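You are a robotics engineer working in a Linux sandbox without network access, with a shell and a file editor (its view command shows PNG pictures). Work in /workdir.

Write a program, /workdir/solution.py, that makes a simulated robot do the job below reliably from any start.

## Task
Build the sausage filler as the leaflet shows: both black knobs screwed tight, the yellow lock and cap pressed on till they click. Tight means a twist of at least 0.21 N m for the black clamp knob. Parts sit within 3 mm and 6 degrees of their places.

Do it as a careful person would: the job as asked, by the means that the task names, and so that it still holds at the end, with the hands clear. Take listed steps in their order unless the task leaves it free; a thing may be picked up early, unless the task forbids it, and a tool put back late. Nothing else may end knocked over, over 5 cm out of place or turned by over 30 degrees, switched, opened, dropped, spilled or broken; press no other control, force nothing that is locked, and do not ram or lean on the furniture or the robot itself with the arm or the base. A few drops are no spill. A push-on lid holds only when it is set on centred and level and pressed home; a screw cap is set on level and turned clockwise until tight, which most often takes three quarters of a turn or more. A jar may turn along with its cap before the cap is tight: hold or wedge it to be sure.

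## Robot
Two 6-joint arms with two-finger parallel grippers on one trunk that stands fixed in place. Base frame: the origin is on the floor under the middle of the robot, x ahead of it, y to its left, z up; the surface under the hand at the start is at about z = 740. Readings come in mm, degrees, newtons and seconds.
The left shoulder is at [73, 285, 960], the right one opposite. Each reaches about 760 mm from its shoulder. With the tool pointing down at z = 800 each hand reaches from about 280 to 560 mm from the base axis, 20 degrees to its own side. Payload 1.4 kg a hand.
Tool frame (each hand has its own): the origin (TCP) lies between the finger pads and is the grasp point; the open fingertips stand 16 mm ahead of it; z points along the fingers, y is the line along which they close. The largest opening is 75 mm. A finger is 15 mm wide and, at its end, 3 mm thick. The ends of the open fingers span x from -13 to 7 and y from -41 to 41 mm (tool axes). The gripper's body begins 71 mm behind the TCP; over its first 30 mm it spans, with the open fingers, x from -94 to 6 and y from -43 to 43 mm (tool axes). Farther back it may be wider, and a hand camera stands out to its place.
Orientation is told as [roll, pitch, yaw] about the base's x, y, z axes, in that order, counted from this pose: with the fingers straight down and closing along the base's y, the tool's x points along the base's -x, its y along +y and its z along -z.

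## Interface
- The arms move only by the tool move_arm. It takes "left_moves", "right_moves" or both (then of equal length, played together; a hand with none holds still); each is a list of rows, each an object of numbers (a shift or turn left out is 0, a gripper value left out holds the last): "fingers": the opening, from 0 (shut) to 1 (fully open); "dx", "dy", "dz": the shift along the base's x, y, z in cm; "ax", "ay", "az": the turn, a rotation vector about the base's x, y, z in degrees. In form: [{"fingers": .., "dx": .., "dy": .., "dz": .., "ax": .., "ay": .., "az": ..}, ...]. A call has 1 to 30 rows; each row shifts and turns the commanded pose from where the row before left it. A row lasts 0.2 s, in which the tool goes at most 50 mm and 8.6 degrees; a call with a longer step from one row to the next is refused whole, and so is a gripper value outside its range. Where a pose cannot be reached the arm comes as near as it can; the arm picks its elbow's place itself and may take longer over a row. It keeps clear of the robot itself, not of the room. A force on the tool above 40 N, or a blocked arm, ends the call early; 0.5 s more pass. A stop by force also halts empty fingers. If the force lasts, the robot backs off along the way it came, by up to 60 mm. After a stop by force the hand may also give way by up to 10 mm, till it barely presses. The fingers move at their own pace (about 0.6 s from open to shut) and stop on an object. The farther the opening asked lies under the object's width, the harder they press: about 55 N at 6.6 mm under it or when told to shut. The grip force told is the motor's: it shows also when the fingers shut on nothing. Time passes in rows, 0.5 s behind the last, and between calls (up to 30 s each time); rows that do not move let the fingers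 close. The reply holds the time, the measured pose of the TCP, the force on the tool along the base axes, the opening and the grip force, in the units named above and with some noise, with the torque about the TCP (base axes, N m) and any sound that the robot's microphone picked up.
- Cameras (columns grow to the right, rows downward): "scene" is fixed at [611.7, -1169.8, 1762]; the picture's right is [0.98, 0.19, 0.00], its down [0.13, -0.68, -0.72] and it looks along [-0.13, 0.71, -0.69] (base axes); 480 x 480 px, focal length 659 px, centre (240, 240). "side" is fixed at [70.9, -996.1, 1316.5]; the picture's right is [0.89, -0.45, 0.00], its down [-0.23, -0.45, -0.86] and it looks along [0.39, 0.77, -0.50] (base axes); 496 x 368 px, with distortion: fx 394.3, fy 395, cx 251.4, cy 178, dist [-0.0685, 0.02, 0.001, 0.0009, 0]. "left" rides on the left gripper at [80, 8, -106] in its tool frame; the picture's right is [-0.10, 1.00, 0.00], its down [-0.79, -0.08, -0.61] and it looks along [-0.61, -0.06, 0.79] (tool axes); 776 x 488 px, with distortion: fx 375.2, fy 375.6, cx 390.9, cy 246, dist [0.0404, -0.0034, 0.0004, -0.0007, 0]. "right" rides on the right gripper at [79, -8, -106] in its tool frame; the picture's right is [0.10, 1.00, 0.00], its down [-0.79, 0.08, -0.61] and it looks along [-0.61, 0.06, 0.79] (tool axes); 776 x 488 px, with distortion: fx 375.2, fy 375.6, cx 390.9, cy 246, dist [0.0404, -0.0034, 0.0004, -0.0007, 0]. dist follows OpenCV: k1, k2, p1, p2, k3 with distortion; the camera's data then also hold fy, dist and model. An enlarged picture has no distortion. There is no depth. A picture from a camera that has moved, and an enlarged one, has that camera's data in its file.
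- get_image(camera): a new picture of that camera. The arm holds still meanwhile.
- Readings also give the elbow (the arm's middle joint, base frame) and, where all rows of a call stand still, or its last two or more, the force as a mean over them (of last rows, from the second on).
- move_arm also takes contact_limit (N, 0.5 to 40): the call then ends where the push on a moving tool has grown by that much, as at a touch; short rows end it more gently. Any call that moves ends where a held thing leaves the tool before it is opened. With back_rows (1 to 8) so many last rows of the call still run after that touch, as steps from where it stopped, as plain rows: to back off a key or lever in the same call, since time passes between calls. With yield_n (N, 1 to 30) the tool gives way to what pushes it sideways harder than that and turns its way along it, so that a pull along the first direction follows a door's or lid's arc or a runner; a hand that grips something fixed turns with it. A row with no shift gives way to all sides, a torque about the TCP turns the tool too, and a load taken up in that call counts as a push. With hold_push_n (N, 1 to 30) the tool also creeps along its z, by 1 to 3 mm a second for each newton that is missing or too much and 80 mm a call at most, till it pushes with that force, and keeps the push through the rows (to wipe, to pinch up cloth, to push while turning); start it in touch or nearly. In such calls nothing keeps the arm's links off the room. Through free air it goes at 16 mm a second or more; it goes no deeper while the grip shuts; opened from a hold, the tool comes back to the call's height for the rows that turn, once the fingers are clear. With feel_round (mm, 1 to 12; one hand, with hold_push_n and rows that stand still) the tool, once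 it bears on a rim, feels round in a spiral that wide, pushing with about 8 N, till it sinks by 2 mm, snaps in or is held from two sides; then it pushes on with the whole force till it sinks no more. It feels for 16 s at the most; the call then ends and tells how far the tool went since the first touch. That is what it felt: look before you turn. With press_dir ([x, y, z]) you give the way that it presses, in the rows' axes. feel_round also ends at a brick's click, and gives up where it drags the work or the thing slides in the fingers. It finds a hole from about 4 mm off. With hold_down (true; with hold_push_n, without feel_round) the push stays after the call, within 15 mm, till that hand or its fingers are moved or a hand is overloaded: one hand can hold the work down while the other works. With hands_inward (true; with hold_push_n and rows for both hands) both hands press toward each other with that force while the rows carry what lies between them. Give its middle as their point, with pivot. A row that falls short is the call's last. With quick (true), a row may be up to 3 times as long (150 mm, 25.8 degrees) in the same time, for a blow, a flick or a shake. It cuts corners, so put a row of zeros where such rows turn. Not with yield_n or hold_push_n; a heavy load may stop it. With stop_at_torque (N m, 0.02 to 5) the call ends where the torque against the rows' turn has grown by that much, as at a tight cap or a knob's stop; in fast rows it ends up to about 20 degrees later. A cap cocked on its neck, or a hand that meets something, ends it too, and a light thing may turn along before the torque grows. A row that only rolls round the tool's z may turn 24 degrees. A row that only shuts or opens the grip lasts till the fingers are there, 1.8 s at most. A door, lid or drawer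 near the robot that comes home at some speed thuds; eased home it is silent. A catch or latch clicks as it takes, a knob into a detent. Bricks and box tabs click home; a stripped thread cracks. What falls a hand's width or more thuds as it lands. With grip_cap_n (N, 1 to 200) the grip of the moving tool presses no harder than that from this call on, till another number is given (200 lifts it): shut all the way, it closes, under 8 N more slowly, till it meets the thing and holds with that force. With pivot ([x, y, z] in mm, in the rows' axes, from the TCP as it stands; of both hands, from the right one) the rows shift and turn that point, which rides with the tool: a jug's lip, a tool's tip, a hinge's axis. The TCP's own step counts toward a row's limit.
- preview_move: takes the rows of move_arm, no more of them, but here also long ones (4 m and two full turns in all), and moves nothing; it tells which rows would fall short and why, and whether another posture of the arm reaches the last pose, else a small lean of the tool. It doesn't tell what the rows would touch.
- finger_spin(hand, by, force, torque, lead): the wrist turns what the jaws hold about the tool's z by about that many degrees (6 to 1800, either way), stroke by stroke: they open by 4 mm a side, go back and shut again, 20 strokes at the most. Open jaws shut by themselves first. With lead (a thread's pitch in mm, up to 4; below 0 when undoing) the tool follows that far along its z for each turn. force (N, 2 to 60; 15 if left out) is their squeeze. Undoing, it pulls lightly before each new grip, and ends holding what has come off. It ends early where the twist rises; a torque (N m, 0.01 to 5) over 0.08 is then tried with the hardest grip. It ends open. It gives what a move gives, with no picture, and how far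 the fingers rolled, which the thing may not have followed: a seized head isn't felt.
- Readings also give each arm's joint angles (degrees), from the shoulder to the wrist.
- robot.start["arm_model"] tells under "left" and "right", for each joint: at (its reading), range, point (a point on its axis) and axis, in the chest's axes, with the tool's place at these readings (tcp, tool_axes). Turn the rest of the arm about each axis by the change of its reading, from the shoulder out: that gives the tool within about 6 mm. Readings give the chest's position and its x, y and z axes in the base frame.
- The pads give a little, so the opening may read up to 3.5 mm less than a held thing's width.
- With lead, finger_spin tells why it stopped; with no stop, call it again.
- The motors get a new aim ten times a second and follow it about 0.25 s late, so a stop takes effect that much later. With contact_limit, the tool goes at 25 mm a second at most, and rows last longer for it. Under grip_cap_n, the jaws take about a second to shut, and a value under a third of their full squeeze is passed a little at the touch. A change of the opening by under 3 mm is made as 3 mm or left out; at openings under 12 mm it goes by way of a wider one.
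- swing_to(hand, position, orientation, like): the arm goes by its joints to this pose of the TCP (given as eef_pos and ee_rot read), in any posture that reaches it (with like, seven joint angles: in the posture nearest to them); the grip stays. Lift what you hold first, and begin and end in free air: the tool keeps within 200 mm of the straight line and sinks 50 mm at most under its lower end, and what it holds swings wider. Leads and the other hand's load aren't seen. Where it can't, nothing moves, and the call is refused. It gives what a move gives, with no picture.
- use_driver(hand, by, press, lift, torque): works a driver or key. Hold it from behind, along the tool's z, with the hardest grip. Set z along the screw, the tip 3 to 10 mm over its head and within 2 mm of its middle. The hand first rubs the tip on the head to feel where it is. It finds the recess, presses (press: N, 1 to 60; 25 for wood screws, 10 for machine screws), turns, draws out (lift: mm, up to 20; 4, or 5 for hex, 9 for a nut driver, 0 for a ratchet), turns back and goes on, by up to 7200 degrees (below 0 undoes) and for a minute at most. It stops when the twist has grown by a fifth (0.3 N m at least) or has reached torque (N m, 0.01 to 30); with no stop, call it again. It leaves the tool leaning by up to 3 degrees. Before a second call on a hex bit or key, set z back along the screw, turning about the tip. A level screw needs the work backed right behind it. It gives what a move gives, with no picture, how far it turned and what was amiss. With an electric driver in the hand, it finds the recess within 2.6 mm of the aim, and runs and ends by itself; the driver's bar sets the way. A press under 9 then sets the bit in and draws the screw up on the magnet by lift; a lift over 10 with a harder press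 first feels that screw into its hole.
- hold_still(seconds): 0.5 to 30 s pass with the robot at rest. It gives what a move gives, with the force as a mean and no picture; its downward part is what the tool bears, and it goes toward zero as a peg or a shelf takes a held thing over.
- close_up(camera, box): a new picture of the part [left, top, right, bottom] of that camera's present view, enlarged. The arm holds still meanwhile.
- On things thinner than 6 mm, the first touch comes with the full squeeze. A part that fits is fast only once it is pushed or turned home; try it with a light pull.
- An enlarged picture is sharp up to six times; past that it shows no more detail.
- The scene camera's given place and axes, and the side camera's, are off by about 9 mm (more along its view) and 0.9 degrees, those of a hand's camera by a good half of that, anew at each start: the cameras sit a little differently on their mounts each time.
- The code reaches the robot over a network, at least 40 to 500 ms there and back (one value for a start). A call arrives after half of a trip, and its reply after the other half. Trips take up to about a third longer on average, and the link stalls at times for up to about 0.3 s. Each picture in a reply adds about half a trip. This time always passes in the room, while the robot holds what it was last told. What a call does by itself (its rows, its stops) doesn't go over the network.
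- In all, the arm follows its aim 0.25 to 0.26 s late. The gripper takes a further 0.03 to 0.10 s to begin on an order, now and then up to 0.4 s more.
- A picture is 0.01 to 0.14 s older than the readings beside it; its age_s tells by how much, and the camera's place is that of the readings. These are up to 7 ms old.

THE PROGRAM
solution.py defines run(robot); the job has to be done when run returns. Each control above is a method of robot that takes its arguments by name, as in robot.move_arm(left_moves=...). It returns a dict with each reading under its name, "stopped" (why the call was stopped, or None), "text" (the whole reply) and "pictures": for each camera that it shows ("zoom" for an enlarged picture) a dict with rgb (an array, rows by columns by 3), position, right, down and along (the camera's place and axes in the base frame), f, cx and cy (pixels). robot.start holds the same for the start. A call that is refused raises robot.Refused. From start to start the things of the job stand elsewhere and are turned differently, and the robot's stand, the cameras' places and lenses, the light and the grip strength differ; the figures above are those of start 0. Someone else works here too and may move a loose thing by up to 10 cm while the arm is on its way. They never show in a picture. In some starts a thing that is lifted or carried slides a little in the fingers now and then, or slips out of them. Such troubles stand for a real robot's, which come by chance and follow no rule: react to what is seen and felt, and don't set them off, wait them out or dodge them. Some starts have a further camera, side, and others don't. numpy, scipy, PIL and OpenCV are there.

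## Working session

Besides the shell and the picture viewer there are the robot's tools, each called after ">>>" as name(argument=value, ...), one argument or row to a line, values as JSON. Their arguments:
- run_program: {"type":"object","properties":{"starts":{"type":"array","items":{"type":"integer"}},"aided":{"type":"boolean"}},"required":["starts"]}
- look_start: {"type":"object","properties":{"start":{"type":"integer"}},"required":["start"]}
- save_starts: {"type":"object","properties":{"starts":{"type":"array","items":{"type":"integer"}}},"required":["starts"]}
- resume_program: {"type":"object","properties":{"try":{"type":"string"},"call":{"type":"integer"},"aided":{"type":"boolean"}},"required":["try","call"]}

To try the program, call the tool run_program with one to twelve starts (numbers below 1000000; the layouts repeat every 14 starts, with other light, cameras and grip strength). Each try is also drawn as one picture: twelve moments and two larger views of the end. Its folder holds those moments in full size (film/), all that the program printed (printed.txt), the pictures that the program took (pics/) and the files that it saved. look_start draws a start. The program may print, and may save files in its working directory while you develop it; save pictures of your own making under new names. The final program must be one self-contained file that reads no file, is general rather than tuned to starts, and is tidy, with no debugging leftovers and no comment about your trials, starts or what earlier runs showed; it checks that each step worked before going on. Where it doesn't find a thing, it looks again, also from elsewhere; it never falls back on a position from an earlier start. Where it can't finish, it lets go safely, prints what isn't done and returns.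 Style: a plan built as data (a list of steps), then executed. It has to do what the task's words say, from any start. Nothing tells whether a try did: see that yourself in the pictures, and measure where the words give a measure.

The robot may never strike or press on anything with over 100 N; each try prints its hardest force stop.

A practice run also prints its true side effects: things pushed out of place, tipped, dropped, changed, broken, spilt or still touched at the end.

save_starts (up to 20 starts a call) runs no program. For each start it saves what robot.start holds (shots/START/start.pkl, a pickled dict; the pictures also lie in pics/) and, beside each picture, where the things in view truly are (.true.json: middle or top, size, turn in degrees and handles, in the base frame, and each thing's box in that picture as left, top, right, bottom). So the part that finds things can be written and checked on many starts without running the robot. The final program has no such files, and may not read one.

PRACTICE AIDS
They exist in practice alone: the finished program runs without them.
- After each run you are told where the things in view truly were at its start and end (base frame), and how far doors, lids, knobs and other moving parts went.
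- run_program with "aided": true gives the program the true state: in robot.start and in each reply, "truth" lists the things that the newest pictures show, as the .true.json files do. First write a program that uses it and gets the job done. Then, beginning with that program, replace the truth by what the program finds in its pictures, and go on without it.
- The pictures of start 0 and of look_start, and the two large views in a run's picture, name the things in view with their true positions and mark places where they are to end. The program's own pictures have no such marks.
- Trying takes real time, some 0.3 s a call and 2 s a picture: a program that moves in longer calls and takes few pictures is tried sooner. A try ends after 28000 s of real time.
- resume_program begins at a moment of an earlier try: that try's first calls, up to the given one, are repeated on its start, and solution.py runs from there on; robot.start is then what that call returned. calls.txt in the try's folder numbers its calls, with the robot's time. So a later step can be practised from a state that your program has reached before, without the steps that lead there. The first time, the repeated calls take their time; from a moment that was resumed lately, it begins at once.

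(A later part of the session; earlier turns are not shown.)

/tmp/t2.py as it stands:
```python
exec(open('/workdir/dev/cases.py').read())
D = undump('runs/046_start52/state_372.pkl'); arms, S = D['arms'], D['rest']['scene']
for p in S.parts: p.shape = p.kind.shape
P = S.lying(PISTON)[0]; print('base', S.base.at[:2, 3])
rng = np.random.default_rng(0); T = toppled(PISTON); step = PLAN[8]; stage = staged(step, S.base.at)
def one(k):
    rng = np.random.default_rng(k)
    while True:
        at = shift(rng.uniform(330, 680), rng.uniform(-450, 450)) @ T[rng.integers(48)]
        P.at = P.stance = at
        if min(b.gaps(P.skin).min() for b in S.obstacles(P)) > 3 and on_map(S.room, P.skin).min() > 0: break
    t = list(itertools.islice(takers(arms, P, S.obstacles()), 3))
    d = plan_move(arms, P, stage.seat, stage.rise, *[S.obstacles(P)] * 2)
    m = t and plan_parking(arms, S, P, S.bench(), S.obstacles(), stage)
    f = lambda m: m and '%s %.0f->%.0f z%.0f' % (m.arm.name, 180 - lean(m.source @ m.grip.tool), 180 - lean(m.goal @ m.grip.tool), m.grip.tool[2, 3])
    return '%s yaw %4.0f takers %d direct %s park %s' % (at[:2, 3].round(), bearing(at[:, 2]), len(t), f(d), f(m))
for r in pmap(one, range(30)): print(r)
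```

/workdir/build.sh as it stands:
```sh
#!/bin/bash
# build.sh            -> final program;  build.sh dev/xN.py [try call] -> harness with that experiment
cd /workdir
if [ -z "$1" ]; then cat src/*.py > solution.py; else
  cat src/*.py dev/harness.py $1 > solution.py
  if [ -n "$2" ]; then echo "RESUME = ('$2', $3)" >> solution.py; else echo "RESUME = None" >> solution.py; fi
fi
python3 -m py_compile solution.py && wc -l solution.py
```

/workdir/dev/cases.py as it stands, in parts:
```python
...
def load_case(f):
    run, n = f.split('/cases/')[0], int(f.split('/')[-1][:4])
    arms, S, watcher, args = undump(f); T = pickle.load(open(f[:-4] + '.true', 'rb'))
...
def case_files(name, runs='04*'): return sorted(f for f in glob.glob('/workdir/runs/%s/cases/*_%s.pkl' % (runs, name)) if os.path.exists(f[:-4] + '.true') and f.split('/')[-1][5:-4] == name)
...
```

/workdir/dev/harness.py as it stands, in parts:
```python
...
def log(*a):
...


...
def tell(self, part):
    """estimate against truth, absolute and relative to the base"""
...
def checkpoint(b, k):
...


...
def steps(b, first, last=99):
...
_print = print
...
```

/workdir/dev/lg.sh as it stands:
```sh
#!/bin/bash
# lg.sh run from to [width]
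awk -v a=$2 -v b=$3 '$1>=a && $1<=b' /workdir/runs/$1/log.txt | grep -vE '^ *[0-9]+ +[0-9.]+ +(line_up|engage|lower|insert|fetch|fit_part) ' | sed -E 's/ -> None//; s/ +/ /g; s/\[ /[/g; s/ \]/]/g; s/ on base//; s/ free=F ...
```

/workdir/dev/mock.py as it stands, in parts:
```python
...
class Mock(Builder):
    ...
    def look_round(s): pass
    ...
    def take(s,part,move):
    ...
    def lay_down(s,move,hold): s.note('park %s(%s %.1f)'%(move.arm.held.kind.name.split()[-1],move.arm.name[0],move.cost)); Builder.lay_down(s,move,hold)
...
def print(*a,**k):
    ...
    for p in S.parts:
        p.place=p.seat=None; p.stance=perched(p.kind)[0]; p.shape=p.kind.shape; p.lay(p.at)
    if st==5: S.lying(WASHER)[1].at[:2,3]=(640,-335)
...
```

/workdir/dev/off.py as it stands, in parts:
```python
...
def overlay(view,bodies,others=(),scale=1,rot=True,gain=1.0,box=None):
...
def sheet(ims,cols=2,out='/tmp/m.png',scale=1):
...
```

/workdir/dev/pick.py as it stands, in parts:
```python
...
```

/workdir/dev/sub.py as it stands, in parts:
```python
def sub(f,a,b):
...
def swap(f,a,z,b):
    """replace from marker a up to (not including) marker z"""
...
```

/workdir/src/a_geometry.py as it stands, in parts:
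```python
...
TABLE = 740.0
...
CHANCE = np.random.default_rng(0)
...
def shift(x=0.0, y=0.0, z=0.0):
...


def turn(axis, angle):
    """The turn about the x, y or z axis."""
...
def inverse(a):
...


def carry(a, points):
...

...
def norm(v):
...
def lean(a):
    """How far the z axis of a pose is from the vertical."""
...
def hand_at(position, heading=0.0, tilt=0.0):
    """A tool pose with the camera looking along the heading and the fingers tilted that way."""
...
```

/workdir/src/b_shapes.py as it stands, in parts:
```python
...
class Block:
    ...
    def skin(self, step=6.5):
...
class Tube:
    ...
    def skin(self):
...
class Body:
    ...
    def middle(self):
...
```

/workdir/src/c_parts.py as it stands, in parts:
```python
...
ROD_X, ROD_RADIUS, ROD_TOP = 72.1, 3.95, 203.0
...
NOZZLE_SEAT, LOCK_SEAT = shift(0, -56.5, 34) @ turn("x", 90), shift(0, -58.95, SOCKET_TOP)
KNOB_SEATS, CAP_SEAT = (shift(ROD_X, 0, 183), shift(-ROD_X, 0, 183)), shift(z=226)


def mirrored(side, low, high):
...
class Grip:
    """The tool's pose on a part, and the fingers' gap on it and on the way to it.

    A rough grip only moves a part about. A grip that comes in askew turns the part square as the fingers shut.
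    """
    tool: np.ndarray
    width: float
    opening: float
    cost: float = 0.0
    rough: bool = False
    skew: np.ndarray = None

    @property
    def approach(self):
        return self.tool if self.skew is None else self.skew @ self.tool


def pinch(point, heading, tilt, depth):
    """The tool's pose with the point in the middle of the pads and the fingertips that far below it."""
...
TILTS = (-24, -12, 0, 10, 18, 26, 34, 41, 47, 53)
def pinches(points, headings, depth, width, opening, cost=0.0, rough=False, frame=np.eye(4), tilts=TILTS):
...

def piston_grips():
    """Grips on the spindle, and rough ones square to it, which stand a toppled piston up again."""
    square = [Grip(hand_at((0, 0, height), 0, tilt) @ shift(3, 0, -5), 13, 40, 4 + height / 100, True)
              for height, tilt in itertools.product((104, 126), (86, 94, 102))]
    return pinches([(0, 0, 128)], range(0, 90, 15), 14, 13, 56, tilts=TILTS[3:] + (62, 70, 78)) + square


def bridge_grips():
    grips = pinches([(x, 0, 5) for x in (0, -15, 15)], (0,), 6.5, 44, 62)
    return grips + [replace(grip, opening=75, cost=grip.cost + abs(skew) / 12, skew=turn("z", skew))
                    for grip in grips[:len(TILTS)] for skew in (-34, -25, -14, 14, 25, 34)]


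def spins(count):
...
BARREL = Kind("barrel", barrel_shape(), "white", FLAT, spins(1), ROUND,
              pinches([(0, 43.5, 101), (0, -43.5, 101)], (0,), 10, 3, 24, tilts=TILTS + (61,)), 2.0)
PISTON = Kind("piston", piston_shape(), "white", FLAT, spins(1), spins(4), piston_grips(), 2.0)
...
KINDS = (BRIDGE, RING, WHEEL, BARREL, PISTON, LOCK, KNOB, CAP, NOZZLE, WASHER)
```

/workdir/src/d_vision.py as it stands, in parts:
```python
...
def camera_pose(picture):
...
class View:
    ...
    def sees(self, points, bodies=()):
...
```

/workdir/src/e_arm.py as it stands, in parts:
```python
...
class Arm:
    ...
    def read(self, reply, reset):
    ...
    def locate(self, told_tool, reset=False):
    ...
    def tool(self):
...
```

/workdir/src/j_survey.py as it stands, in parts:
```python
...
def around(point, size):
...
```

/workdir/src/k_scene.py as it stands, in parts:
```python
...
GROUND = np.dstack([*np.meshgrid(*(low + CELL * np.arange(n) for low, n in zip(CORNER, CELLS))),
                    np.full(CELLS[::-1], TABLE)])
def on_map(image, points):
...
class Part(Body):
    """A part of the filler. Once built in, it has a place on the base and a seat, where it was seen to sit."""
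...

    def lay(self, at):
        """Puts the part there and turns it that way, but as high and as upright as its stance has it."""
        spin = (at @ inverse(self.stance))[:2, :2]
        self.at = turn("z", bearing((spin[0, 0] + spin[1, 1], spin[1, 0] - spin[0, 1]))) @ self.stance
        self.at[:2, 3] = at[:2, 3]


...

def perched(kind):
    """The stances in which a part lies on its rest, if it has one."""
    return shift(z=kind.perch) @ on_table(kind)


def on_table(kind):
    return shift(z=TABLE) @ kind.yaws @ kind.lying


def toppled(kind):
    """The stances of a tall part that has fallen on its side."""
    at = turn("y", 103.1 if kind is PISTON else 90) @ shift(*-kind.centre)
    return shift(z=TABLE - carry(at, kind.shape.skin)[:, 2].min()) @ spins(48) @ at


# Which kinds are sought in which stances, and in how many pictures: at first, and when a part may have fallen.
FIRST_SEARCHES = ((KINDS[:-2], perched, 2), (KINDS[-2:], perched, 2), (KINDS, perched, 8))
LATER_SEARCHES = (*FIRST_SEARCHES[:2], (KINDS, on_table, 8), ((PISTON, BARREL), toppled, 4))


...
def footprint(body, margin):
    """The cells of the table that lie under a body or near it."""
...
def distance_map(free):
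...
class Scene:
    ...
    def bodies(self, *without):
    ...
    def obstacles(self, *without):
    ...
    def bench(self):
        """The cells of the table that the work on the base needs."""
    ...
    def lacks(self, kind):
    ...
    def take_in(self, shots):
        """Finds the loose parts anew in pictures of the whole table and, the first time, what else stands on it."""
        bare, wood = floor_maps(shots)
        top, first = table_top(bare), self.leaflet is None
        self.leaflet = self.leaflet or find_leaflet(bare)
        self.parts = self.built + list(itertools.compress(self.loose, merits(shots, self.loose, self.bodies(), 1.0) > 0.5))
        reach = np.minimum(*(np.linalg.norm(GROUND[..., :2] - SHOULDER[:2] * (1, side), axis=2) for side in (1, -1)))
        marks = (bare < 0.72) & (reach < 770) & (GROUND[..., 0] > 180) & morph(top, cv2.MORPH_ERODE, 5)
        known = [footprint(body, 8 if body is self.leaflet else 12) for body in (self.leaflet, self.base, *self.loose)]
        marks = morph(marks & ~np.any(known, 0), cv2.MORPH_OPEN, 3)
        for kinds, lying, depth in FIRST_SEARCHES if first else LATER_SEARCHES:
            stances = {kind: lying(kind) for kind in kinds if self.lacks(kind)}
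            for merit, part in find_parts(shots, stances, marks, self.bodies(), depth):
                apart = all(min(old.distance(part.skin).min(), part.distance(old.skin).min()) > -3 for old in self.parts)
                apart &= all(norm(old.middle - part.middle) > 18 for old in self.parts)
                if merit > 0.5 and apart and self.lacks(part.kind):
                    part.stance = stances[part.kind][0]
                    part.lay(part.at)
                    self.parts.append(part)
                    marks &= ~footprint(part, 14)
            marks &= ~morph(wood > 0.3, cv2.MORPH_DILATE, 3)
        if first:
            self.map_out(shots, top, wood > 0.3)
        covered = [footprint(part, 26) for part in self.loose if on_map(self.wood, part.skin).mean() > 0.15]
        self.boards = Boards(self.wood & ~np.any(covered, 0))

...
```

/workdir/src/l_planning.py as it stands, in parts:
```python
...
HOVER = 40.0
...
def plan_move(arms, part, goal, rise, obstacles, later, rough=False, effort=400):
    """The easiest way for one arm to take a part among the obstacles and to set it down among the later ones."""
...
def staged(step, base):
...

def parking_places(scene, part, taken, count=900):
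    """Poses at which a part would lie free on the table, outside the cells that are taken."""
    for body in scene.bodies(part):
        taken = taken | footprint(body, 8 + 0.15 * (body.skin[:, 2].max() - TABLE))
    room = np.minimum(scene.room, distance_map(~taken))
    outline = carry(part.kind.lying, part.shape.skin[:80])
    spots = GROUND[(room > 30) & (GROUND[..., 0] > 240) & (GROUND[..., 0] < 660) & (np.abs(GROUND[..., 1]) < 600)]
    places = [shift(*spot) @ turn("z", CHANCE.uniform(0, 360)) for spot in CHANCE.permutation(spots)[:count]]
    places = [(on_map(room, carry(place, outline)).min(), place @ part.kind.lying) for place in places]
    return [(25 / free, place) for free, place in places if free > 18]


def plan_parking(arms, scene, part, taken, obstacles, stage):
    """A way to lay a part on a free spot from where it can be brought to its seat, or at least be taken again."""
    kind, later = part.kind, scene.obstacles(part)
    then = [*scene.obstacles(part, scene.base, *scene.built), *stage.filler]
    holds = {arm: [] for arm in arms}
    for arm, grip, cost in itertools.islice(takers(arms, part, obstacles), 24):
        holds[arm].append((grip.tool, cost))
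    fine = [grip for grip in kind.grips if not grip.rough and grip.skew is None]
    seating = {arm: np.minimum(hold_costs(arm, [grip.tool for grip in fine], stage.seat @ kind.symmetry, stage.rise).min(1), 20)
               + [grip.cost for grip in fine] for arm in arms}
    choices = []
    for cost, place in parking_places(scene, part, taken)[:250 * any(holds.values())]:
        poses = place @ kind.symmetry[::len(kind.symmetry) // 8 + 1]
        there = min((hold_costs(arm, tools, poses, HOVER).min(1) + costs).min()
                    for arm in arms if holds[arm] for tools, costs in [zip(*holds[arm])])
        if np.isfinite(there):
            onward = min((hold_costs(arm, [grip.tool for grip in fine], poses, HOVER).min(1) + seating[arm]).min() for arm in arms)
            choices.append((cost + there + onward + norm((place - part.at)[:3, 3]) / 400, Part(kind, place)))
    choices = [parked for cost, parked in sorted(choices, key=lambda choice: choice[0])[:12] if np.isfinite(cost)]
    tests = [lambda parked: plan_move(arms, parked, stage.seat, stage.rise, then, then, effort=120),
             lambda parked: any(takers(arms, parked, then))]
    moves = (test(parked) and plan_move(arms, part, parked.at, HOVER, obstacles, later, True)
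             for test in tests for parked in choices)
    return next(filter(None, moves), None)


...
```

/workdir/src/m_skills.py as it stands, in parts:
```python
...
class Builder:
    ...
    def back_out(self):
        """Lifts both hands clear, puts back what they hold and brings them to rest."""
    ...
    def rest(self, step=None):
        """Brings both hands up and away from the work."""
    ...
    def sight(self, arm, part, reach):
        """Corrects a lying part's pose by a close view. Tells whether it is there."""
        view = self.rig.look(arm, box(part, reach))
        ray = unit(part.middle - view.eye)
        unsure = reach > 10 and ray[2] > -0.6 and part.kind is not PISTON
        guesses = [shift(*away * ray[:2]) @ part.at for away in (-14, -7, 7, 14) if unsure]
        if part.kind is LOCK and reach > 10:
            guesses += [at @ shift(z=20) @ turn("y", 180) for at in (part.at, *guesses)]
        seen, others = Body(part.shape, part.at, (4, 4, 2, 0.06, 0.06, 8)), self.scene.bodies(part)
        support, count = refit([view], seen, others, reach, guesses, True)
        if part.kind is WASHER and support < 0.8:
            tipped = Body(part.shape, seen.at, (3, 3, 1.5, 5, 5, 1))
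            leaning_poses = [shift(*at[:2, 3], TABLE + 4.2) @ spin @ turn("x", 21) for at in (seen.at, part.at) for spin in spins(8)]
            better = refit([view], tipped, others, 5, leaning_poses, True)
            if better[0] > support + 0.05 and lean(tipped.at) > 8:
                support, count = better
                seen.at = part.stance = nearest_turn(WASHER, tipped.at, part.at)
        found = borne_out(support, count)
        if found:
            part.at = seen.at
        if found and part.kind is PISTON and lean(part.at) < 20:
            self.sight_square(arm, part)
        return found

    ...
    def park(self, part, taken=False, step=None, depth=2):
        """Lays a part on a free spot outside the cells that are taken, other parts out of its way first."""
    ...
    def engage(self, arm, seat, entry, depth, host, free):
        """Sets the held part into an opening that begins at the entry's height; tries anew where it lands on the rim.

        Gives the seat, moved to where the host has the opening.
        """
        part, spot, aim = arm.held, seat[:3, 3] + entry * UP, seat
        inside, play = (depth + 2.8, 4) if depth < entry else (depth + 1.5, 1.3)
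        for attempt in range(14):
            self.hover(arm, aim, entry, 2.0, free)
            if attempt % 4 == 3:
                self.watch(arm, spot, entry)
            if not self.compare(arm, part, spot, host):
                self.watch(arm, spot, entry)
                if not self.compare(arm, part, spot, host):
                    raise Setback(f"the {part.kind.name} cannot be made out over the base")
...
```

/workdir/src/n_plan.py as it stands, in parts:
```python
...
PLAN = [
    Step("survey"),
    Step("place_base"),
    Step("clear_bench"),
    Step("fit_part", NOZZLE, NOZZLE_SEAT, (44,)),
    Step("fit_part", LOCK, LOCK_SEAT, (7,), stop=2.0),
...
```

```bash
cd /workdir; export OMP_NUM_THREADS=1 OPENBLAS_NUM_THREADS=1; cat > /tmp/ed.py <<'EOF'
exec(open('/workdir/dev/sub.py').read())
swap('src/c_parts.py', 'def piston_grips():', 'def bridge_grips():', '''def piston_grips():
    """Grips on the spindle, and rough ones for a toppled piston: those square to the spindle stand it up again."""
    square = [Grip(hand_at((0, 0, height), 0, tilt) @ shift(3, 0, -5), 13, 40, 4 + height / 100, True)
              for height, tilt in itertools.product((104, 126), (86, 94, 102))]
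    lying = pinches(carry(PISTON_FALLEN, [(0, 0, 80), (0, 0, 115)]), (0, 180), 10, 13, 40, 9, True, inverse(PISTON_FALLEN))
    return pinches([(0, 0, 128)], range(0, 90, 15), 14, 13, 56, tilts=TILTS[3:] + (62, 70, 78)) + square + lying


''')
sub('src/c_parts.py', '''KNOB_SEATS, CAP_SEAT = (shift(ROD_X, 0, 183), shift(-ROD_X, 0, 183)), shift(z=226)
''', '''KNOB_SEATS, CAP_SEAT = (shift(ROD_X, 0, 183), shift(-ROD_X, 0, 183)), shift(z=226)
PISTON_FALLEN, BARREL_FALLEN = turn("y", 103.1), turn("y", 90)
''')
swap('src/k_scene.py', 'def perched(kind):', '# Which kinds are sought', '''def on_table(kind):
    return shift(z=TABLE) @ kind.yaws @ kind.lying


def on_rest(kind):
    return shift(z=kind.perch) @ on_table(kind)


def on_side(kind):
    at = (PISTON_FALLEN if kind is PISTON else BARREL_FALLEN) @ shift(*-kind.centre)
    return shift(z=TABLE - carry(at, kind.shape.skin)[:, 2].min()) @ spins(48) @ at


''')
sub('src/k_scene.py', '''FIRST_SEARCHES = ((KINDS[:-2], perched, 2), (KINDS[-2:], perched, 2), (KINDS, perched, 8))
LATER_SEARCHES = (*FIRST_SEARCHES[:2], (KINDS, on_table, 8), ((PISTON, BARREL), toppled, 4))''',
'''FIRST_SEARCHES = ((KINDS[:-2], on_rest, 2), (KINDS[-2:], on_rest, 2), (KINDS, on_rest, 8))
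LATER_SEARCHES = (*FIRST_SEARCHES[:2], (KINDS, on_table, 8), ((PISTON, BARREL), on_side, 4))''')
sub('src/k_scene.py', '''        for kinds, lying, depth in FIRST_SEARCHES if first else LATER_SEARCHES:
            stances = {kind: lying(kind) for kind in kinds if self.lacks(kind)}
''', '''        for kinds, stances_of, depth in FIRST_SEARCHES if first else LATER_SEARCHES:
            stances = {kind: stances_of(kind) for kind in kinds if self.lacks(kind)}
''')
sub('src/k_scene.py', '''    def lay(self, at):
''', '''    @property
    def toppled(self):
        return self.kind in (PISTON, BARREL) and lean(self.at) > 45

    def lay(self, at):
''')
sub('src/m_skills.py', 'if found and part.kind is PISTON and lean(part.at) < 20:', 'if found and part.kind is PISTON and not part.toppled:')
sub('src/m_skills.py', '''inside, play = (depth + 2.8, 4) if depth < entry else (depth + 1.5, 1.3)''',
 '''inside, play = (depth + 2.8, 9 if part.kind in (BARREL, PISTON) else 4) if depth < entry else (depth + 1.5, 1.3)''')
swap('src/l_planning.py', 'def parking_places(', 'def plan_parking(', '''def parking_places(scene, part, taken, count=900):
    """Poses at which a part would lie free on the table, outside the cells that are taken; a toppled one may stay so."""
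    for body in scene.bodies(part):
        taken = taken | footprint(body, 8 + 0.15 * (body.skin[:, 2].max() - TABLE))
    room = np.minimum(scene.room, distance_map(~taken))
    stances = [part.kind.lying] + [shift(z=-TABLE) @ on_side(part.kind)[0]] * part.toppled
    spots = GROUND[(room > 30) & (GROUND[..., 0] > 240) & (GROUND[..., 0] < 660) & (np.abs(GROUND[..., 1]) < 600)]
    places = [shift(*spot) @ turn("z", CHANCE.uniform(0, 360)) @ stance
              for spot, stance in zip(CHANCE.permutation(spots)[:count], itertools.cycle(stances))]
    places = [(on_map(room, carry(place, part.shape.skin[:80])).min(), place) for place in places]
    return [(25 / free, place) for free, place in places if free > 18]


''')
sub('src/l_planning.py', '''    fine = [grip for grip in kind.grips if not grip.rough and grip.skew is None]
    seating''', '''    fine = [grip for grip in kind.grips if (part.toppled or not grip.rough) and grip.skew is None]
    seating''')
EOF
python3 /tmp/ed.py; sed -i 's/p.stance=perched(p.kind)\[0\]/p.stance=on_rest(p.kind)[0]/' dev/mock.py
sed -i 's/T = toppled(PISTON)/T = on_side(PISTON)/' /tmp/t2.py
python3 - <<'EOF'
s=open('/tmp/t2.py').read()
s=s.replace("    f = lambda m:", "    m2 = None\n    if m and lean(m.goal) > 45:\n        P.at = P.stance = m.goal; m2 = plan_parking(arms, S, P, S.bench(), S.obstacles(), stage)\n    f = lambda m:")
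s=s.replace("park %s' % (","park %s | %s' % (").replace("f(d), f(m))","f(d), f(m), f(m2))").replace("z%.0f' % (","z%.0f lean %.0f' % (").replace("m.grip.tool[2, 3])","m.grip.tool[2, 3], lean(m.goal))")
open('/tmp/t2.py','w').write(s)
EOF
time python3 /tmp/t2.py
```

```text
base [390.9 -31.6]
[ 563. -244.] yaw  105 takers 3 direct None park right 17->86 z101 lean 0 | None
[579.  70.] yaw  -67 takers 0 direct None park [] | None
[ 532. -277.] yaw  -98 takers 3 direct None park right 17->86 z123 lean 0 | None
[ 524. -329.] yaw  -75 takers 3 direct None park right 10->10 z75 lean 103 | right 17->86 z123 lean 0
[616.   7.] yaw   60 takers 0 direct None park [] | None
[649. 267.] yaw  165 takers 3 direct None park left 47->56 z119 lean 0 | None
[551. 195.] yaw  -90 takers 3 direct None park right 53->50 z119 lean 0 | None
[584. 372.] yaw -158 takers 3 direct None park left 47->56 z84 lean 0 | None
[621. 298.] yaw  112 takers 3 direct None park left 17->86 z123 lean 0 | None
[635. 214.] yaw -150 takers 3 direct None park left 41->62 z84 lean 0 | None
[629. 309.] yaw -158 takers 3 direct None park left 41->62 z84 lean 0 | None
[635.  83.] yaw   45 takers 0 direct None park [] | None
[614. 299.] yaw   38 takers 0 direct None park [] | None
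[598. 305.] yaw   23 takers 0 direct None park [] | None
[646. 162.] yaw -112 takers 3 direct None park right 53->50 z119 lean 0 | None
[567. 246.] yaw   82 takers 2 direct None park left 26->26 z74 lean 103 | left 17->86 z123 lean 0
[419.  90.] yaw   30 takers 3 direct None park left 1->102 z122 lean 0 | None
[646. 280.] yaw   30 takers 0 direct None park [] | None
[532. 168.] yaw  -98 takers 3 direct None park left 10->10 z82 lean 103 | left 17->86 z123 lean 0
[596. 218.] yaw  112 takers 3 direct None park left 17->86 z123 lean 0 | None
[ 378. -331.] yaw -128 takers 3 direct None park right 17->86 z123 lean 0 | None
[640.  85.] yaw  165 takers 3 direct None park left 47->56 z84 lean 0 | None
[526. -56.] yaw   30 takers 0 direct None park [] | None
[573.  89.] yaw   90 takers 3 direct None park left 17->86 z123 lean 0 | None
[557. 269.] yaw   30 takers 1 direct None park left 26->26 z74 lean 103 | left 17->86 z101 lean 0
[ 449. -485.] yaw   75 takers 3 direct None park right 17->86 z123 lean 0 | None
[544. 267.] yaw   23 takers 1 direct None park left 26->26 z74 lean 103 | left 18->18 z74 lean 103
[606. -82.] yaw   90 takers 0 direct None park [] | None
[614. 382.] yaw  -67 takers 0 direct None park [] | None
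[ 461. -334.] yaw  180 takers 3 direct None park right 41->62 z84 lean 0 | None
real	0m17.672s
user	0m32.209s
sys	0m0.143s
```

```bash
cd /workdir; cat > dev/x7.py <<'EOF'
ATTEMPTS = 3
def topple(b):
    S = b.scene; P = S.lying(PISTON)[0]; stage = staged(PLAN[8], S.base.at)
    ghost = Part(PISTON, on_side(PISTON)[0]); S.parts.remove(P)
    places = [at for c, at in parking_places(S, ghost, S.bench() | footprint(P, 0)) if lean(at) > 45]; S.parts.append(P)
    for at in places[:150]:
        move = plan_move(b.arms, P, at, HOVER, S.obstacles(), S.obstacles(P), True)
        if move and b.take(P, move):
            b.lay_down(move, move.grip.tool); return True
        if move: return topple(b)
def experiment(b, first):
    steps(b, first, 1)
    for _ in range(2):
        S = b.scene
        try:
            if not topple(b): log('#### cannot topple'); return
        except Setback as e:
            log('!!!! topple', e); b.back_out()
        b.rest(); checkpoint(b, 1)
        S.parts = [p for p in S.parts if p.kind is not PISTON]
        for attempt in range(3):
            try:
                if attempt: b.back_out()
                b.look_round()
                P = S.lying(PISTON)[0]; log('#### found', tell(b, P))
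                for _ in range(3):
                    if P.toppled: b.park(P, step=PLAN[8])
                log('#### stands', tell(b, P)); _print('stands', not P.toppled); break
            except Setback as e: print('Setback: %s' % e)
        b.rest()
EOF
./build.sh dev/x7.py
```

```text
3184 solution.py
```

>>> run_program(
  starts=[42,45,50,53],
  aided=true,
)

```text
start 42: the program ran to its end; ended at 243 s after 111 calls; force stops 0; side effects: none; picture: runs/047_start42/film.png
truly, at the start (base frame, mm): sausage filler base middle [525.0, -126.0, 841.0], turned -24.0 degrees; filling nozzle middle [523.0, 26.0, 753.0], turned -100.0 degrees; blue sealing ring middle [420.0, 264.0, 756.0], turned -80.0 degrees; filler barrel middle [641.0, 125.0, 795.0], turned 160.0 degrees; piston middle [631.0, 299.0, 829.0], turned 65.0 degrees; red bridge middle [580.0, -393.0, 761.0], turned -79.0 degrees; nylon washer middle [453.0, -368.0, 742.0], turned 61.0 degrees; nylon washer middle [318.0, -423.0, 742.0], turned 117.0 degrees; hand wheel middle [402.0, -561.0, 747.0], turned 2.0 degrees; yellow nozzle lock middle [297.0, -84.0, 746.0], turned 175.0 degrees; black clamp knob middle [373.0, -207.0, 748.0], turned 1.0 degrees; black clamp knob middle [638.0, -260.0, 748.0], turned -173.0 degrees; yellow spindle cap middle [344.0, -153.0, 748.0], turned -119.0 degrees; nozzle rest middle [430.0, 70.0, 748.0], turned -90.0 degrees; lock rest middle [390.0, 160.0, 746.0], turned -90.0 degrees; washer rest middle [390.0, -290.0, 747.0], turned -90.0 degrees
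truly, at the end (base frame, mm): sausage filler base middle [525.0, -126.0, 841.0], turned -24.0 degrees; filling nozzle middle [523.0, 26.0, 753.0], turned -100.0 degrees; blue sealing ring middle [420.0, 264.0, 756.0], turned -80.0 degrees; filler barrel middle [641.0, 125.0, 795.0], turned 160.0 degrees; piston middle [408.0, 506.0, 763.0], turned -156.0 degrees; red bridge middle [580.0, -393.0, 761.0], turned -79.0 degrees; nylon washer middle [453.0, -368.0, 742.0], turned 61.0 degrees; nylon washer middle [318.0, -423.0, 742.0], turned 117.0 degrees; hand wheel middle [402.0, -561.0, 747.0], turned 2.0 degrees; yellow nozzle lock middle [297.0, -84.0, 746.0], turned 175.0 degrees; black clamp knob middle [373.0, -207.0, 748.0], turned 1.0 degrees; black clamp knob middle [638.0, -260.0, 748.0], turned -173.0 degrees; yellow spindle cap middle [344.0, -153.0, 748.0], turned -119.0 degrees; washer rest middle [390.0, -290.0, 747.0], turned -90.0 degrees; seal board middle [420.0, 264.0, 747.0], turned -80.0 degrees; lock rest middle [390.0, 160.0, 746.0], turned -90.0 degrees
CRASH IndexError('list index out of range')
calls 111 clock 243 cpu 71

start 45: the program ran to its end; ended at 121 s after 58 calls; force stops 0; side effects: none; picture: runs/047_start45/film.png
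truly, at the start (base frame, mm): sausage filler base middle [385.0, -169.0, 841.0], turned -104.0 degrees; filling nozzle middle [314.0, 267.0, 753.0], turned -23.0 degrees; blue sealing ring middle [416.0, 243.0, 756.0], turned -92.0 degrees; filler barrel middle [506.0, 56.0, 795.0], turned -116.0 degrees; piston middle [601.0, -206.0, 829.0], turned -39.0 degrees; red bridge middle [531.0, -411.0, 761.0], turned -95.0 degrees; nylon washer middle [261.0, -321.0, 742.0], turned -47.0 degrees; nylon washer middle [352.0, -494.0, 742.0], turned -95.0 degrees; hand wheel middle [475.0, -564.0, 747.0], turned 86.0 degrees; yellow nozzle lock middle [644.0, 170.0, 746.0], turned -9.0 degrees; black clamp knob middle [257.0, -181.0, 748.0], turned -107.0 degrees; black clamp knob middle [636.0, -338.0, 748.0], turned -21.0 degrees; yellow spindle cap middle [355.0, -419.0, 748.0], turned 120.0 degrees; washer rest middle [340.0, -340.0, 747.0], turned -90.0 degrees; seal board middle [416.0, 243.0, 747.0], turned -92.0 degrees; bridge rest middle [531.0, -411.0, 748.0], turned -95.0 degrees
truly, at the end (base frame, mm): sausage filler base middle [385.0, -169.0, 841.0], turned -104.0 degrees; filling nozzle middle [314.0, 267.0, 753.0], turned -23.0 degrees; blue sealing ring middle [416.0, 243.0, 756.0], turned -92.0 degrees; filler barrel middle [506.0, 56.0, 795.0], turned -116.0 degrees; piston middle [601.0, -206.0, 829.0], turned -39.0 degrees; red bridge middle [531.0, -411.0, 761.0], turned -95.0 degrees; nylon washer middle [261.0, -321.0, 742.0], turned -47.0 degrees; nylon washer middle [352.0, -494.0, 742.0], turned -95.0 degrees; hand wheel middle [475.0, -564.0, 747.0], turned 86.0 degrees; yellow nozzle lock middle [644.0, 170.0, 746.0], turned -9.0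 degrees; black clamp knob middle [257.0, -181.0, 748.0], turned -107.0 degrees; black clamp knob middle [636.0, -338.0, 748.0], turned -21.0 degrees; yellow spindle cap middle [355.0, -419.0, 748.0], turned 120.0 degrees; washer rest middle [340.0, -340.0, 747.0], turned -90.0 degrees; seal board middle [416.0, 243.0, 747.0], turned -92.0 degrees; bridge rest middle [531.0, -411.0, 748.0], turned -95.0 degrees
calls 58 clock 121 cpu 37

start 50: the program ran to its end; ended at 541 s after 213 calls; force stops 0; side effects: none; picture: runs/047_start50/film.png
truly, at the start (base frame, mm): sausage filler base middle [532.0, -52.0, 841.0], turned 114.0 degrees; filling nozzle middle [357.0, -88.0, 753.0], turned 135.0 degrees; blue sealing ring middle [363.0, 319.0, 756.0], turned -94.0 degrees; filler barrel middle [723.0, 117.0, 795.0], turned 129.0 degrees; piston middle [525.0, 323.0, 829.0], turned -74.0 degrees; red bridge middle [503.0, -338.0, 761.0], turned -93.0 degrees; nylon washer middle [280.0, -36.0, 742.0], turned -109.0 degrees; nylon washer middle [370.0, 3.0, 742.0], turned -152.0 degrees; hand wheel middle [300.0, -469.0, 747.0], turned -148.0 degrees; yellow nozzle lock middle [236.0, -105.0, 746.0], turned -86.0 degrees; black clamp knob middle [248.0, -207.0, 748.0], turned 2.0 degrees; black clamp knob middle [387.0, -373.0, 748.0], turned -171.0 degrees; yellow spindle cap middle [599.0, -259.0, 748.0], turned -20.0 degrees; washer rest middle [340.0, -240.0, 747.0], turned -90.0 degrees; nozzle rest middle [380.0, 120.0, 748.0], turned -90.0 degrees; lock rest middle [340.0, 210.0, 746.0], turned -90.0 degrees
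truly, at the end (base frame, mm): sausage filler base middle [532.0, -52.0, 841.0], turned 114.0 degrees; filling nozzle middle [357.0, -88.0, 753.0], turned 135.0 degrees; blue sealing ring middle [363.0, 319.0, 756.0], turned -94.0 degrees; filler barrel middle [723.0, 117.0, 795.0], turned 129.0 degrees; piston middle [548.0, 508.0, 829.0], turned -76.0 degrees; red bridge middle [503.0, -338.0, 761.0], turned -93.0 degrees; nylon washer middle [280.0, -36.0, 742.0], turned -109.0 degrees; nylon washer middle [370.0, 3.0, 742.0], turned -152.0 degrees; hand wheel middle [300.0, -469.0, 747.0], turned -148.0 degrees; yellow nozzle lock middle [236.0, -105.0, 746.0], turned -86.0 degrees; black clamp knob middle [248.0, -207.0, 748.0], turned 2.0 degrees; black clamp knob middle [387.0, -373.0, 748.0], turned -171.0 degrees; yellow spindle cap middle [599.0, -259.0, 748.0], turned -20.0 degrees; seal board middle [363.0, 319.0, 747.0], turned -94.0 degrees; washer rest middle [340.0, -240.0, 747.0], turned -90.0 degrees; lock rest middle [340.0, 210.0, 746.0], turned -90.0 degrees
stands True
stands True
calls 213 clock 541 cpu 132

start 53: the program ran to its end; ended at 252 s after 115 calls; force stops 0; side effects: wf piston on the floor; picture: runs/047_start53/film.png
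truly, at the start (base frame, mm): sausage filler base middle [414.0, -232.0, 841.0], turned -88.0 degrees; filling nozzle middle [267.0, -185.0, 753.0], turned 42.0 degrees; blue sealing ring middle [415.0, 120.0, 756.0], turned -56.0 degrees; filler barrel middle [607.0, 8.0, 795.0], turned -25.0 degrees; piston middle [462.0, -57.0, 829.0], turned 9.0 degrees; red bridge middle [426.0, -445.0, 761.0], turned -114.0 degrees; nylon washer middle [534.0, -494.0, 742.0], turned 170.0 degrees; nylon washer middle [251.0, -303.0, 742.0], turned -11.0 degrees; hand wheel middle [494.0, -610.0, 747.0], turned -102.0 degrees; yellow nozzle lock middle [219.0, 112.0, 746.0], turned -56.0 degrees; black clamp knob middle [201.0, -453.0, 748.0], turned -109.0 degrees; black clamp knob middle [600.0, -172.0, 748.0], turned -68.0 degrees; yellow spindle cap middle [344.0, -391.0, 748.0], turned 19.0 degrees; lock rest middle [290.0, 60.0, 746.0], turned -90.0 degrees; nozzle rest middle [330.0, -30.0, 748.0], turned -90.0 degrees; washer rest middle [290.0, -390.0, 747.0], turned -90.0 degrees
truly, at the end (base frame, mm): sausage filler base middle [414.0, -232.0, 841.0], turned -88.0 degrees; filling nozzle middle [267.0, -185.0, 753.0], turned 42.0 degrees; blue sealing ring middle [415.0, 120.0, 756.0], turned -56.0 degrees; filler barrel middle [607.0, 8.0, 795.0], turned -25.0 degrees; piston middle [434.0, 711.0, 89.0], turned -123.0 degrees; red bridge middle [426.0, -445.0, 761.0], turned -114.0 degrees; nylon washer middle [534.0, -494.0, 742.0], turned 170.0 degrees; nylon washer middle [251.0, -303.0, 742.0], turned -11.0 degrees; hand wheel middle [494.0, -610.0, 747.0], turned -102.0 degrees; yellow nozzle lock middle [219.0, 112.0, 746.0], turned -56.0 degrees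; black clamp knob middle [201.0, -453.0, 748.0], turned -109.0 degrees; black clamp knob middle [600.0, -172.0, 748.0], turned -68.0 degrees; yellow spindle cap middle [344.0, -391.0, 748.0], turned 19.0 degrees; washer rest middle [290.0, -390.0, 747.0], turned -90.0 degrees; bridge rest middle [426.0, -445.0, 748.0], turned -114.0 degrees
CRASH IndexError('list index out of range')
calls 115 clock 252 cpu 68
```

```bash
cd /workdir; for s in 42 50 53; do echo == $s; dev/lg.sh 047_start$s 56 300 190 | grep -v "glide\|settle\|swing_to\|drive"; done
```

```text
== 42
 60 153.4 sight_square left piston sup 0.70/84 yaw 64.3 true 65.0
 60 153.4 sight left piston 16 -> True sup 0.70/84 err [7.8 3.6 -0.9] est [-71 434.5 88.1] true [-76 426.4 89] tilt 0.0/0 yaw -25.7/65.0
 60 153.4 =take -> False opening 40.2
 60 153.4 take piston Move(left tilt 86->17 cost 9 rough)
 64 158.9 sight_square left piston sup 0.71/80 yaw 65.3 true 65.0
 64 158.9 sight left piston 16 -> True sup 0.71/80 err [3.4 -0.1 2.1] est [-73.6 429.4 91.1] true [-76 426.4 89] tilt 0.0/0 yaw -24.7/65.0
 67 162.2 sight_square left piston sup 0.89/72 yaw 65.8 true 65.0
 67 162.2 sight left piston 5 -> True sup 0.89/72 err [2 1.4 1.3] est [-75.4 430.2 90.3] true [-76 426.4 89] tilt 0.0/0 yaw -24.2/65.0
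 67 162.2 grasp left piston  40.00
 76 177.9 sight_held left 6 -> True sup 0.69/61 open 13.3 err [4.6 0.2 -2] tilt 9.9
 76 177.9 =take -> True opening 13.3
 76 177.9 lay_down Move(left tilt 86->17 cost 9 rough) [-5.2 0 101.4]
 83 198.4 let_go left  40.00 
 84 198.4 sight left piston 16 -> True sup 0.61/97 err [-2.4 -6.9 -1] est [-363.5 521.1 22] true [-363.9 524.8 23] tilt 103.1/104 yaw -64.6/-156.0
 88 207.7 #### checkpoint before step 1 cpu 40
 88 207.7 look_round
 111 243.2 =look_round base err [2.8 -3.5 0 0 0 0.4] at [529.9 -124.9] yaw -24 lacks ['piston']
 111 243.2 CRASH Traceback (most recent call last):
 111 243.2 #### checkpoint before step 0 cpu 71
== 50
 61 161.2 sight_square left piston sup 0.93/100 yaw 16.4 true 16.0
 61 161.2 sight left piston 16 -> True sup 0.93/100 err [-2.4 4.1 0.9] est [350.6 -151.7 89.9] true [345.4 -151.1 89] tilt 0.0/0 yaw 106.4/-74.0
 61 161.2 =take -> False opening 40.0
 61 161.2 take piston Move(left tilt 79->24 cost 13.6 rough)
 67 188.2 sight_square left piston sup 0.92/83 yaw 13.9 true 16.0
 67 188.2 sight left piston 16 -> True sup 0.92/83 err [-1 2.3 -0.9] est [348.4 -152.2 88.1] true [345.4 -151.1 89] tilt 0.0/0 yaw 13.9/-74.0
 70 191.9 sight_square left piston sup 0.92/80 yaw 12.7 true 16.0
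 70 191.9 sight left piston 5 -> True sup 0.92/80 err [-1.6 2.3 -1.2] est [348.6 -151.7 87.8] true [345.4 -151.1 89] tilt 0.0/0 yaw 12.7/-74.0
 70 191.9 grasp left piston  40.00
 76 203.2 sight_held left 6 -> True sup 0.76/49 open 13.4 err [-0.4 1.9 -1] tilt 0.3
 76 203.2 =take -> True opening 13.4
 76 203.2 lay_down Move(left tilt 79->24 cost 13.6 rough) [-5.1 0 108]
 83 223.5 let_go left  40.00 
 84 223.5 sight left piston 16 -> True sup 0.44/100 err [6.7 8.1 2.8] est [608.8 -105 25.8] true [603.4 -93 23] tilt 103.1/103 yaw 99.7/-170.0
 88 232.9 #### checkpoint before step 1 cpu 45
 88 232.9 look_round
 111 270.4 =look_round base err [-0 -1.2 0 0 0 0.2] at [527.4 -55.2] yaw 114 lacks []
 111 270.4 #### found err [-1.8 3.5 0.4] est [608 -95.3 23.4] true [603.4 -93 23] tilt 103.1/103 yaw 106.8/-170.0
 111 270.4 park piston step=fit_part piston
 111 270.4 take piston Move(left tilt 17->86 cost 8.9 rough)
 115 307.8 sight left piston 16 -> True sup 0.56/90 err [-3.2 4.4 0.8] est [609.5 -94.4 23.8] true [603.4 -93 23] tilt 103.1/103 yaw 108.0/-170.0
 117 310.6 sight left piston 5 -> True sup 0.60/84 err [-3.6 4.5 1.1] est [609.7 -94.1 24.1] true [603.4 -93 23] tilt 103.1/103 yaw 107.9/-170.0
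 117 310.6 grasp left piston  40.00
 121 317.2 sight_held left 6 -> True sup 0.63/62 open 13.4 err [-4.2 7.3 4.1] tilt 113.4
 121 317.2 =take -> True opening 13.4
 121 317.2 lay_down Move(left tilt 17->86 cost 8.9 rough) [-5.2 0 123.4]
 128 338.5 let_go left  40.00 
 130 338.5 sight_square left piston sup 0.93/91 yaw 55.7 true 56.0
 130 338.5 sight left piston 16 -> True sup 0.93/91 err [-11.9 -1.5 -7] est [564.3 -204.9 82] true [560.4 -214 89] tilt 0.0/0 yaw 55.7/-34.0
 130 338.5 #### stands err [-11.9 -1.5 0.2] est [564.4 -204.9 89.2] true [560.4 -214 89] tilt 0.0/0 yaw 55.7/-34.0
 134 349.7 take piston Move(left tilt 86->17 cost 9.1 rough)
 141 372.4 sight_square left piston sup 0.90/80 yaw 52.5 true 56.0
 141 372.4 sight left piston 16 -> True sup 0.90/80 err [-5.3 -0.6 -3] est [562.4 -211.4 86] true [560.4 -214 89] tilt 0.0/0 yaw 52.5/-34.0
 144 376.1 sight_square left piston sup 0.87/74 yaw 55.7 true 56.0
 144 376.1 sight left piston 5 -> True sup 0.87/74 err [-5.2 -0.3 -3.6] est [562.6 -211.5 85.4] true [560.4 -214 89] tilt 0.0/0 yaw 55.7/-34.0
 144 376.1 grasp left piston  40.00
 153 393.9 sight_held left 6 -> True sup 0.78/41 open 13.4 err [-4.4 -0.1 -2.4] tilt 0.9
 153 393.9 =take -> True opening 13.4
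 153 393.9 lay_down Move(left tilt 86->17 cost 9.1 rough) [-5.2 0 101.4]
 160 414.7 let_go left  40.00 
 161 414.7 sight left piston 16 -> True sup 0.56/103 err [-14.8 -0.8 -1.5] est [510 -100.6 22.5] true [503.9 -112.2 24] tilt 103.1/103 yaw 175.1/-95.0
 165 422.6 #### checkpoint before step 1 cpu 98
 165 422.6 look_round
 188 460.1 =look_round base err [-0.6 -1.5 0 0 0 0.1] at [526.9 -55.5] yaw 114 lacks []
 188 460.1 #### found err [-3 0.4 -0.6] est [506.4 -112 23.4] true [503.9 -112.2 24] tilt 103.1/103 yaw 174.2/-95.0
 188 460.1 park piston step=fit_part piston
 188 460.1 take piston Move(left tilt 17->86 cost 9.1 rough)
 192 496.3 sight left piston 16 -> True sup 0.58/91 err [-6.2 1.2 -0.5] est [508.4 -109.5 23.5] true [503.9 -112.2 24] tilt 103.1/103 yaw 175.1/-95.0
 194 499.1 sight left piston 5 -> True sup 0.58/89 err [-6.9 1.7 0.1] est [509.1 -109 24.1] true [503.9 -112.2 24] tilt 103.1/103 yaw 175.2/-95.0
 194 499.1 grasp left piston  40.00
 199 507.3 sight_held left 6 -> True sup 0.58/42 open 13.4 err [-6.4 2.2 2.1] tilt 101.4
 199 507.3 =take -> True opening 13.4
 199 507.3 lay_down Move(left tilt 17->86 cost 9.1 rough) [-5.2 0 101.4]
 206 528.2 let_go left  40.00 
 208 528.2 sight_square left piston sup 0.69/77 yaw 13.9 true 14.0
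 208 528.2 sight left piston 16 -> True sup 0.69/77 err [-1.3 3.3 0.9] est [509.1 -249.9 89.9] true [505.1 -247.4 89] tilt 0.0/0 yaw 13.9/-76.0
 208 528.2 #### stands err [-1.3 3.3 0.2] est [509.1 -249.9 89.2] true [505.1 -247.4 89] tilt 0.0/0 yaw 13.9/-76.0
== 53
 57 120 #### checkpoint before step 1 cpu 33
 57 120 take piston Move(left tilt 94->9 cost 11 rough)
 63 160 sight_square left piston sup 0.74/86 yaw 9.7 true 9.0
 63 160 sight left piston 16 -> True sup 0.74/86 err [0.1 0.4 0.6] est [-175.1 48 89.6] true [-173.2 49.1 89] tilt 0.0/0 yaw -80.3/9.0
 66 163.6 sight_square left piston sup 0.94/71 yaw 8.1 true 9.0
 66 163.6 sight left piston 5 -> True sup 0.94/71 err [0.2 -0.1 -0.2] est [-174.6 48.1 88.8] true [-173.2 49.1 89] tilt 0.0/0 yaw -81.9/9.0
 66 163.6 grasp left piston  40.00
 75 179.7 sight_held left 6 -> True sup 0.76/45 open 13.2 err [0.5 4.6 1.6] tilt 4.3
 75 179.7 =take -> True opening 13.2
 75 179.7 lay_down Move(left tilt 94->9 cost 11 rough) [-4.8 0 122.7]
 81 198.4 ! move_arm {} heard: thud
 82 201 ! move_arm {} heard: thud
 82 201 let_go left  40.00 
 83 201 sight left piston 16 -> False sup 0.24/85 err [-43.4 -205.7 674.4] est [-739.4 -0.9 23.4] true [-941.7 47.9 -651] tilt 103.1/0 yaw -146.4/-123.0
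 83 201 !!!! topple the piston is not where it was laid
 83 201 back_out
 92 216.7 #### checkpoint before step 1 cpu 36
 92 216.7 look_round
 115 252.1 =look_round base err [0.3 -2.7 0 0 0 0.4] at [419.3 -234.5] yaw -88 lacks ['piston']
 115 252.1 CRASH Traceback (most recent call last):
 115 252.1 #### checkpoint before step 0 cpu 68
```

```bash
cd /workdir; dev/lg.sh 047_start53 66 84 230; grep -A14 "^7[6-9] \|^8[01] " runs/047_start53/replies.txt | grep -v "right_\|chest\|elbow\|joint" | cut -c1-200 | grep "^[0-9]\|gripper_width\|grasp_force\|heard\|left_eef\|left_force\|stopped"; dev/lg.sh 047_start50 117 130 200
```

```text
 66 163.6 sight_square left piston sup 0.94/71 yaw 8.1 true 9.0
 66 163.6 sight left piston 5 -> True sup 0.94/71 err [0.2 -0.1 -0.2] est [-174.6 48.1 88.8] true [-173.2 49.1 89] tilt 0.0/0 yaw -81.9/9.0
 66 163.6 grasp left piston  40.00
 68 168.3 settle left [461.5 -52.4 878.2] [0 0 0] 2.00 2 miss [-0.8 -0.4 -1 0.1 0.2 0.1] F [0 -0 3]
 69 170.6 glide left [461.5 -52.4 862.2] 6 -> True miss [0.4 -0.4 -0.8 0.1 -0 -0] F [-5 2 6]
 72 176 settle left [461.5 -52.4 862.2] [0 0 0] 2.20 3 miss [-0.2 0.7 -0 -0.1 0.5 0.4] F [-2 2 4]
 75 179.7 sight_held left 6 -> True sup 0.76/45 open 13.2 err [0.5 4.6 1.6] tilt 4.3
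 75 179.7 =take -> True opening 13.2
 75 179.7 lay_down Move(left tilt 94->9 cost 11 rough) [-4.8 0 122.7]
 78 192.8 ! swing_to {'hand': 'left', 'position': [409.15919539047275, 516.5116018615099, 800.4459595084084], 'orientation': [-1.2567731748187703, 11.923432602337037, 35.708739326117914], 'like': [-32.84900432198901, 63.4676970387
 78 192.8 drive left [-32.1 63.2 53 73.3 89.6 1.5] -> True q [-32 63 53 72 90 1] F [-11 -7 -1]
 80 197.3 glide left [416.6 522.9 767.4] -> True miss [0.1 0.6 1.6 0 -0.2 0] F [-5 -3 3]
 81 198.4 ! move_arm {} heard: thud
 82 201 ! move_arm {} heard: thud
 82 201 let_go left  40.00 
 83 201 sight left piston 16 -> False sup 0.24/85 err [-43.4 -205.7 674.4] est [-739.4 -0.9 23.4] true [-941.7 47.9 -651] tilt 103.1/0 yaw -146.4/-123.0
 83 201 !!!! topple the piston is not where it was laid
 83 201 back_out
76 move_arm {} clock: 187.7
left_eef_pos: [605.4, 314.3, 860.4]
left_force: [-11.6, -1.8, -2.9]
left_gripper_width: 13.2
left_grasp_force: 54.7
77 move_arm {} clock: 191.9
left_eef_pos: [419.0, 519.7, 798.5]
left_force: [-8.3, -7.0, -2.2]
left_gripper_width: 13.2
left_grasp_force: 54.6
78 swing_to {'hand': 'left', 'position': [409.15919539047275, 516.5116018615099, 800.4459595084084], 'orientation': [-1.2567731748187703, 11.923432602337037, 35.708739326117914], 'like': [-32.84900432
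left_eef_pos: [419.0, 519.6, 798.7]
left_force: [-11.1, -6.7, -0.7]
left_gripper_width: 13.2
left_grasp_force: 55.3
79 move_arm {} clock: 195.8
left_eef_pos: [420.8, 521.3, 765.2]
left_force: [2.8, 1.4, 3.2]
left_gripper_width: 13.2
left_grasp_force: 55.2
80 move_arm {} clock: 197.3
left_eef_pos: [420.6, 520.9, 763.6]
left_force: [-5.4, -3.4, 3.3]
left_gripper_width: 13.2
left_grasp_force: 54.5
81 move_arm {} clock: 198.4
left_eef_pos: [419.5, 520.5, 759.8]
left_force: [-1.7, -2.6, 2.9]
left_gripper_width: 25.4
left_grasp_force: 0.1
 117 310.6 sight left piston 5 -> True sup 0.60/84 err [-3.6 4.5 1.1] est [609.7 -94.1 24.1] true [603.4 -93 23] tilt 103.1/103 yaw 107.9/-170.0
 117 310.6 grasp left piston  40.00
 117 310.6 settle left [373.9 506.8 777.5] [0 0 0] 2.00 2 miss [0.3 0.2 0.7 0.3 0.1 0.1] F [1 -1 3]
 118 313.3 glide left [373.9 506.8 761.5] 6 -> True miss [0.7 0.4 0.5 0.3 0.1 -0.2] F [-0 0 3]
 118 313.3 settle left [373.9 506.8 761.5] [0 0 0] 2.20 3 miss [0.7 0.4 0.5 0.3 0.1 -0.2] F [-0 0 3]
 121 317.2 sight_held left 6 -> True sup 0.63/62 open 13.4 err [-4.2 7.3 4.1] tilt 113.4
 121 317.2 =take -> True opening 13.4
 121 317.2 lay_down Move(left tilt 17->86 cost 8.9 rough) [-5.2 0 123.4]
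 124 330 ! swing_to {'hand': 'left', 'position': [500.57323952099387, 550.1899195412899, 920.9119475015757], 'orientation': [-93.71928094939034, -85.97717260234168, 122.60267636391347], 'like': [-30.4
 124 330 drive left [-30.5 30.6 136.6 -72.8 88.2 -0.2] -> True q [-31 31 136 -72 88 -0] F [1 0 2]
 126 334.6 glide left [494.3 549.1 869.7] -> True miss [0.2 0.1 2.2 0 -0.1 0] F [-2 -2 4]
 128 338.5 let_go left  40.00 
 130 338.5 sight_square left piston sup 0.93/91 yaw 55.7 true 56.0
 130 338.5 sight left piston 16 -> True sup 0.93/91 err [-11.9 -1.5 -7] est [564.3 -204.9 82] true [560.4 -214 89] tilt 0.0/0 yaw 55.7/-34.0
 130 338.5 #### stands err [-11.9 -1.5 0.2] est [564.4 -204.9 89.2] true [560.4 -214 89] tilt 0.0/0 yaw 55.7/-34.0
```

```bash
cd /workdir; export OMP_NUM_THREADS=1 OPENBLAS_NUM_THREADS=1; cat > /tmp/t1.py <<'EOF'
exec(open('/workdir/dev/cases.py').read())
f = case_files('look_round', '047_start42')[0]
b, args, T = load_case(f)
shots = []
for k, p in enumerate(b.rig.pics[:14]):
    arm = b.arms[k % 2]; arm.aim = arm.reading; arm.push = 0 * arm.aim; arm.locate(camera_pose(p) @ inverse(arm.told_mount), True); shots.append((arm, arm.sensed, p))
_fp = find_parts
def find_parts(shots, stances, marks, others, depth):
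    r = _fp(shots, stances, marks, others, depth); print(depth, marks.sum(), on_map(marks, np.array([(x, y) for x in range(330, 490, 4) for y in range(430, 590, 4)])).sum(), [(round(m, 2), p.middle.round(), round(lean(p.at))) for m, p in r[:4]]); return r
b.scene.take_in(shots)
mid = np.array([408, 506, 763.])
vs = sorted(map(view_of, shots), key=lambda v: -v.sees(around(mid, 50), []).mean() / norm(v.eye - mid))[:4]
sheet([overlay(v, b.scene.lying(PISTON), gain=1.2) for v in vs], scale=.8)
EOF
rm -f /tmp/m.png; python3 /tmp/t1.py
```

```text
2 4541 460 []
2 3419 460 []
8 3419 460 []
4 3419 460 [(np.float64(0.22), array([ 662., -289.,  764.]), 103)]
```

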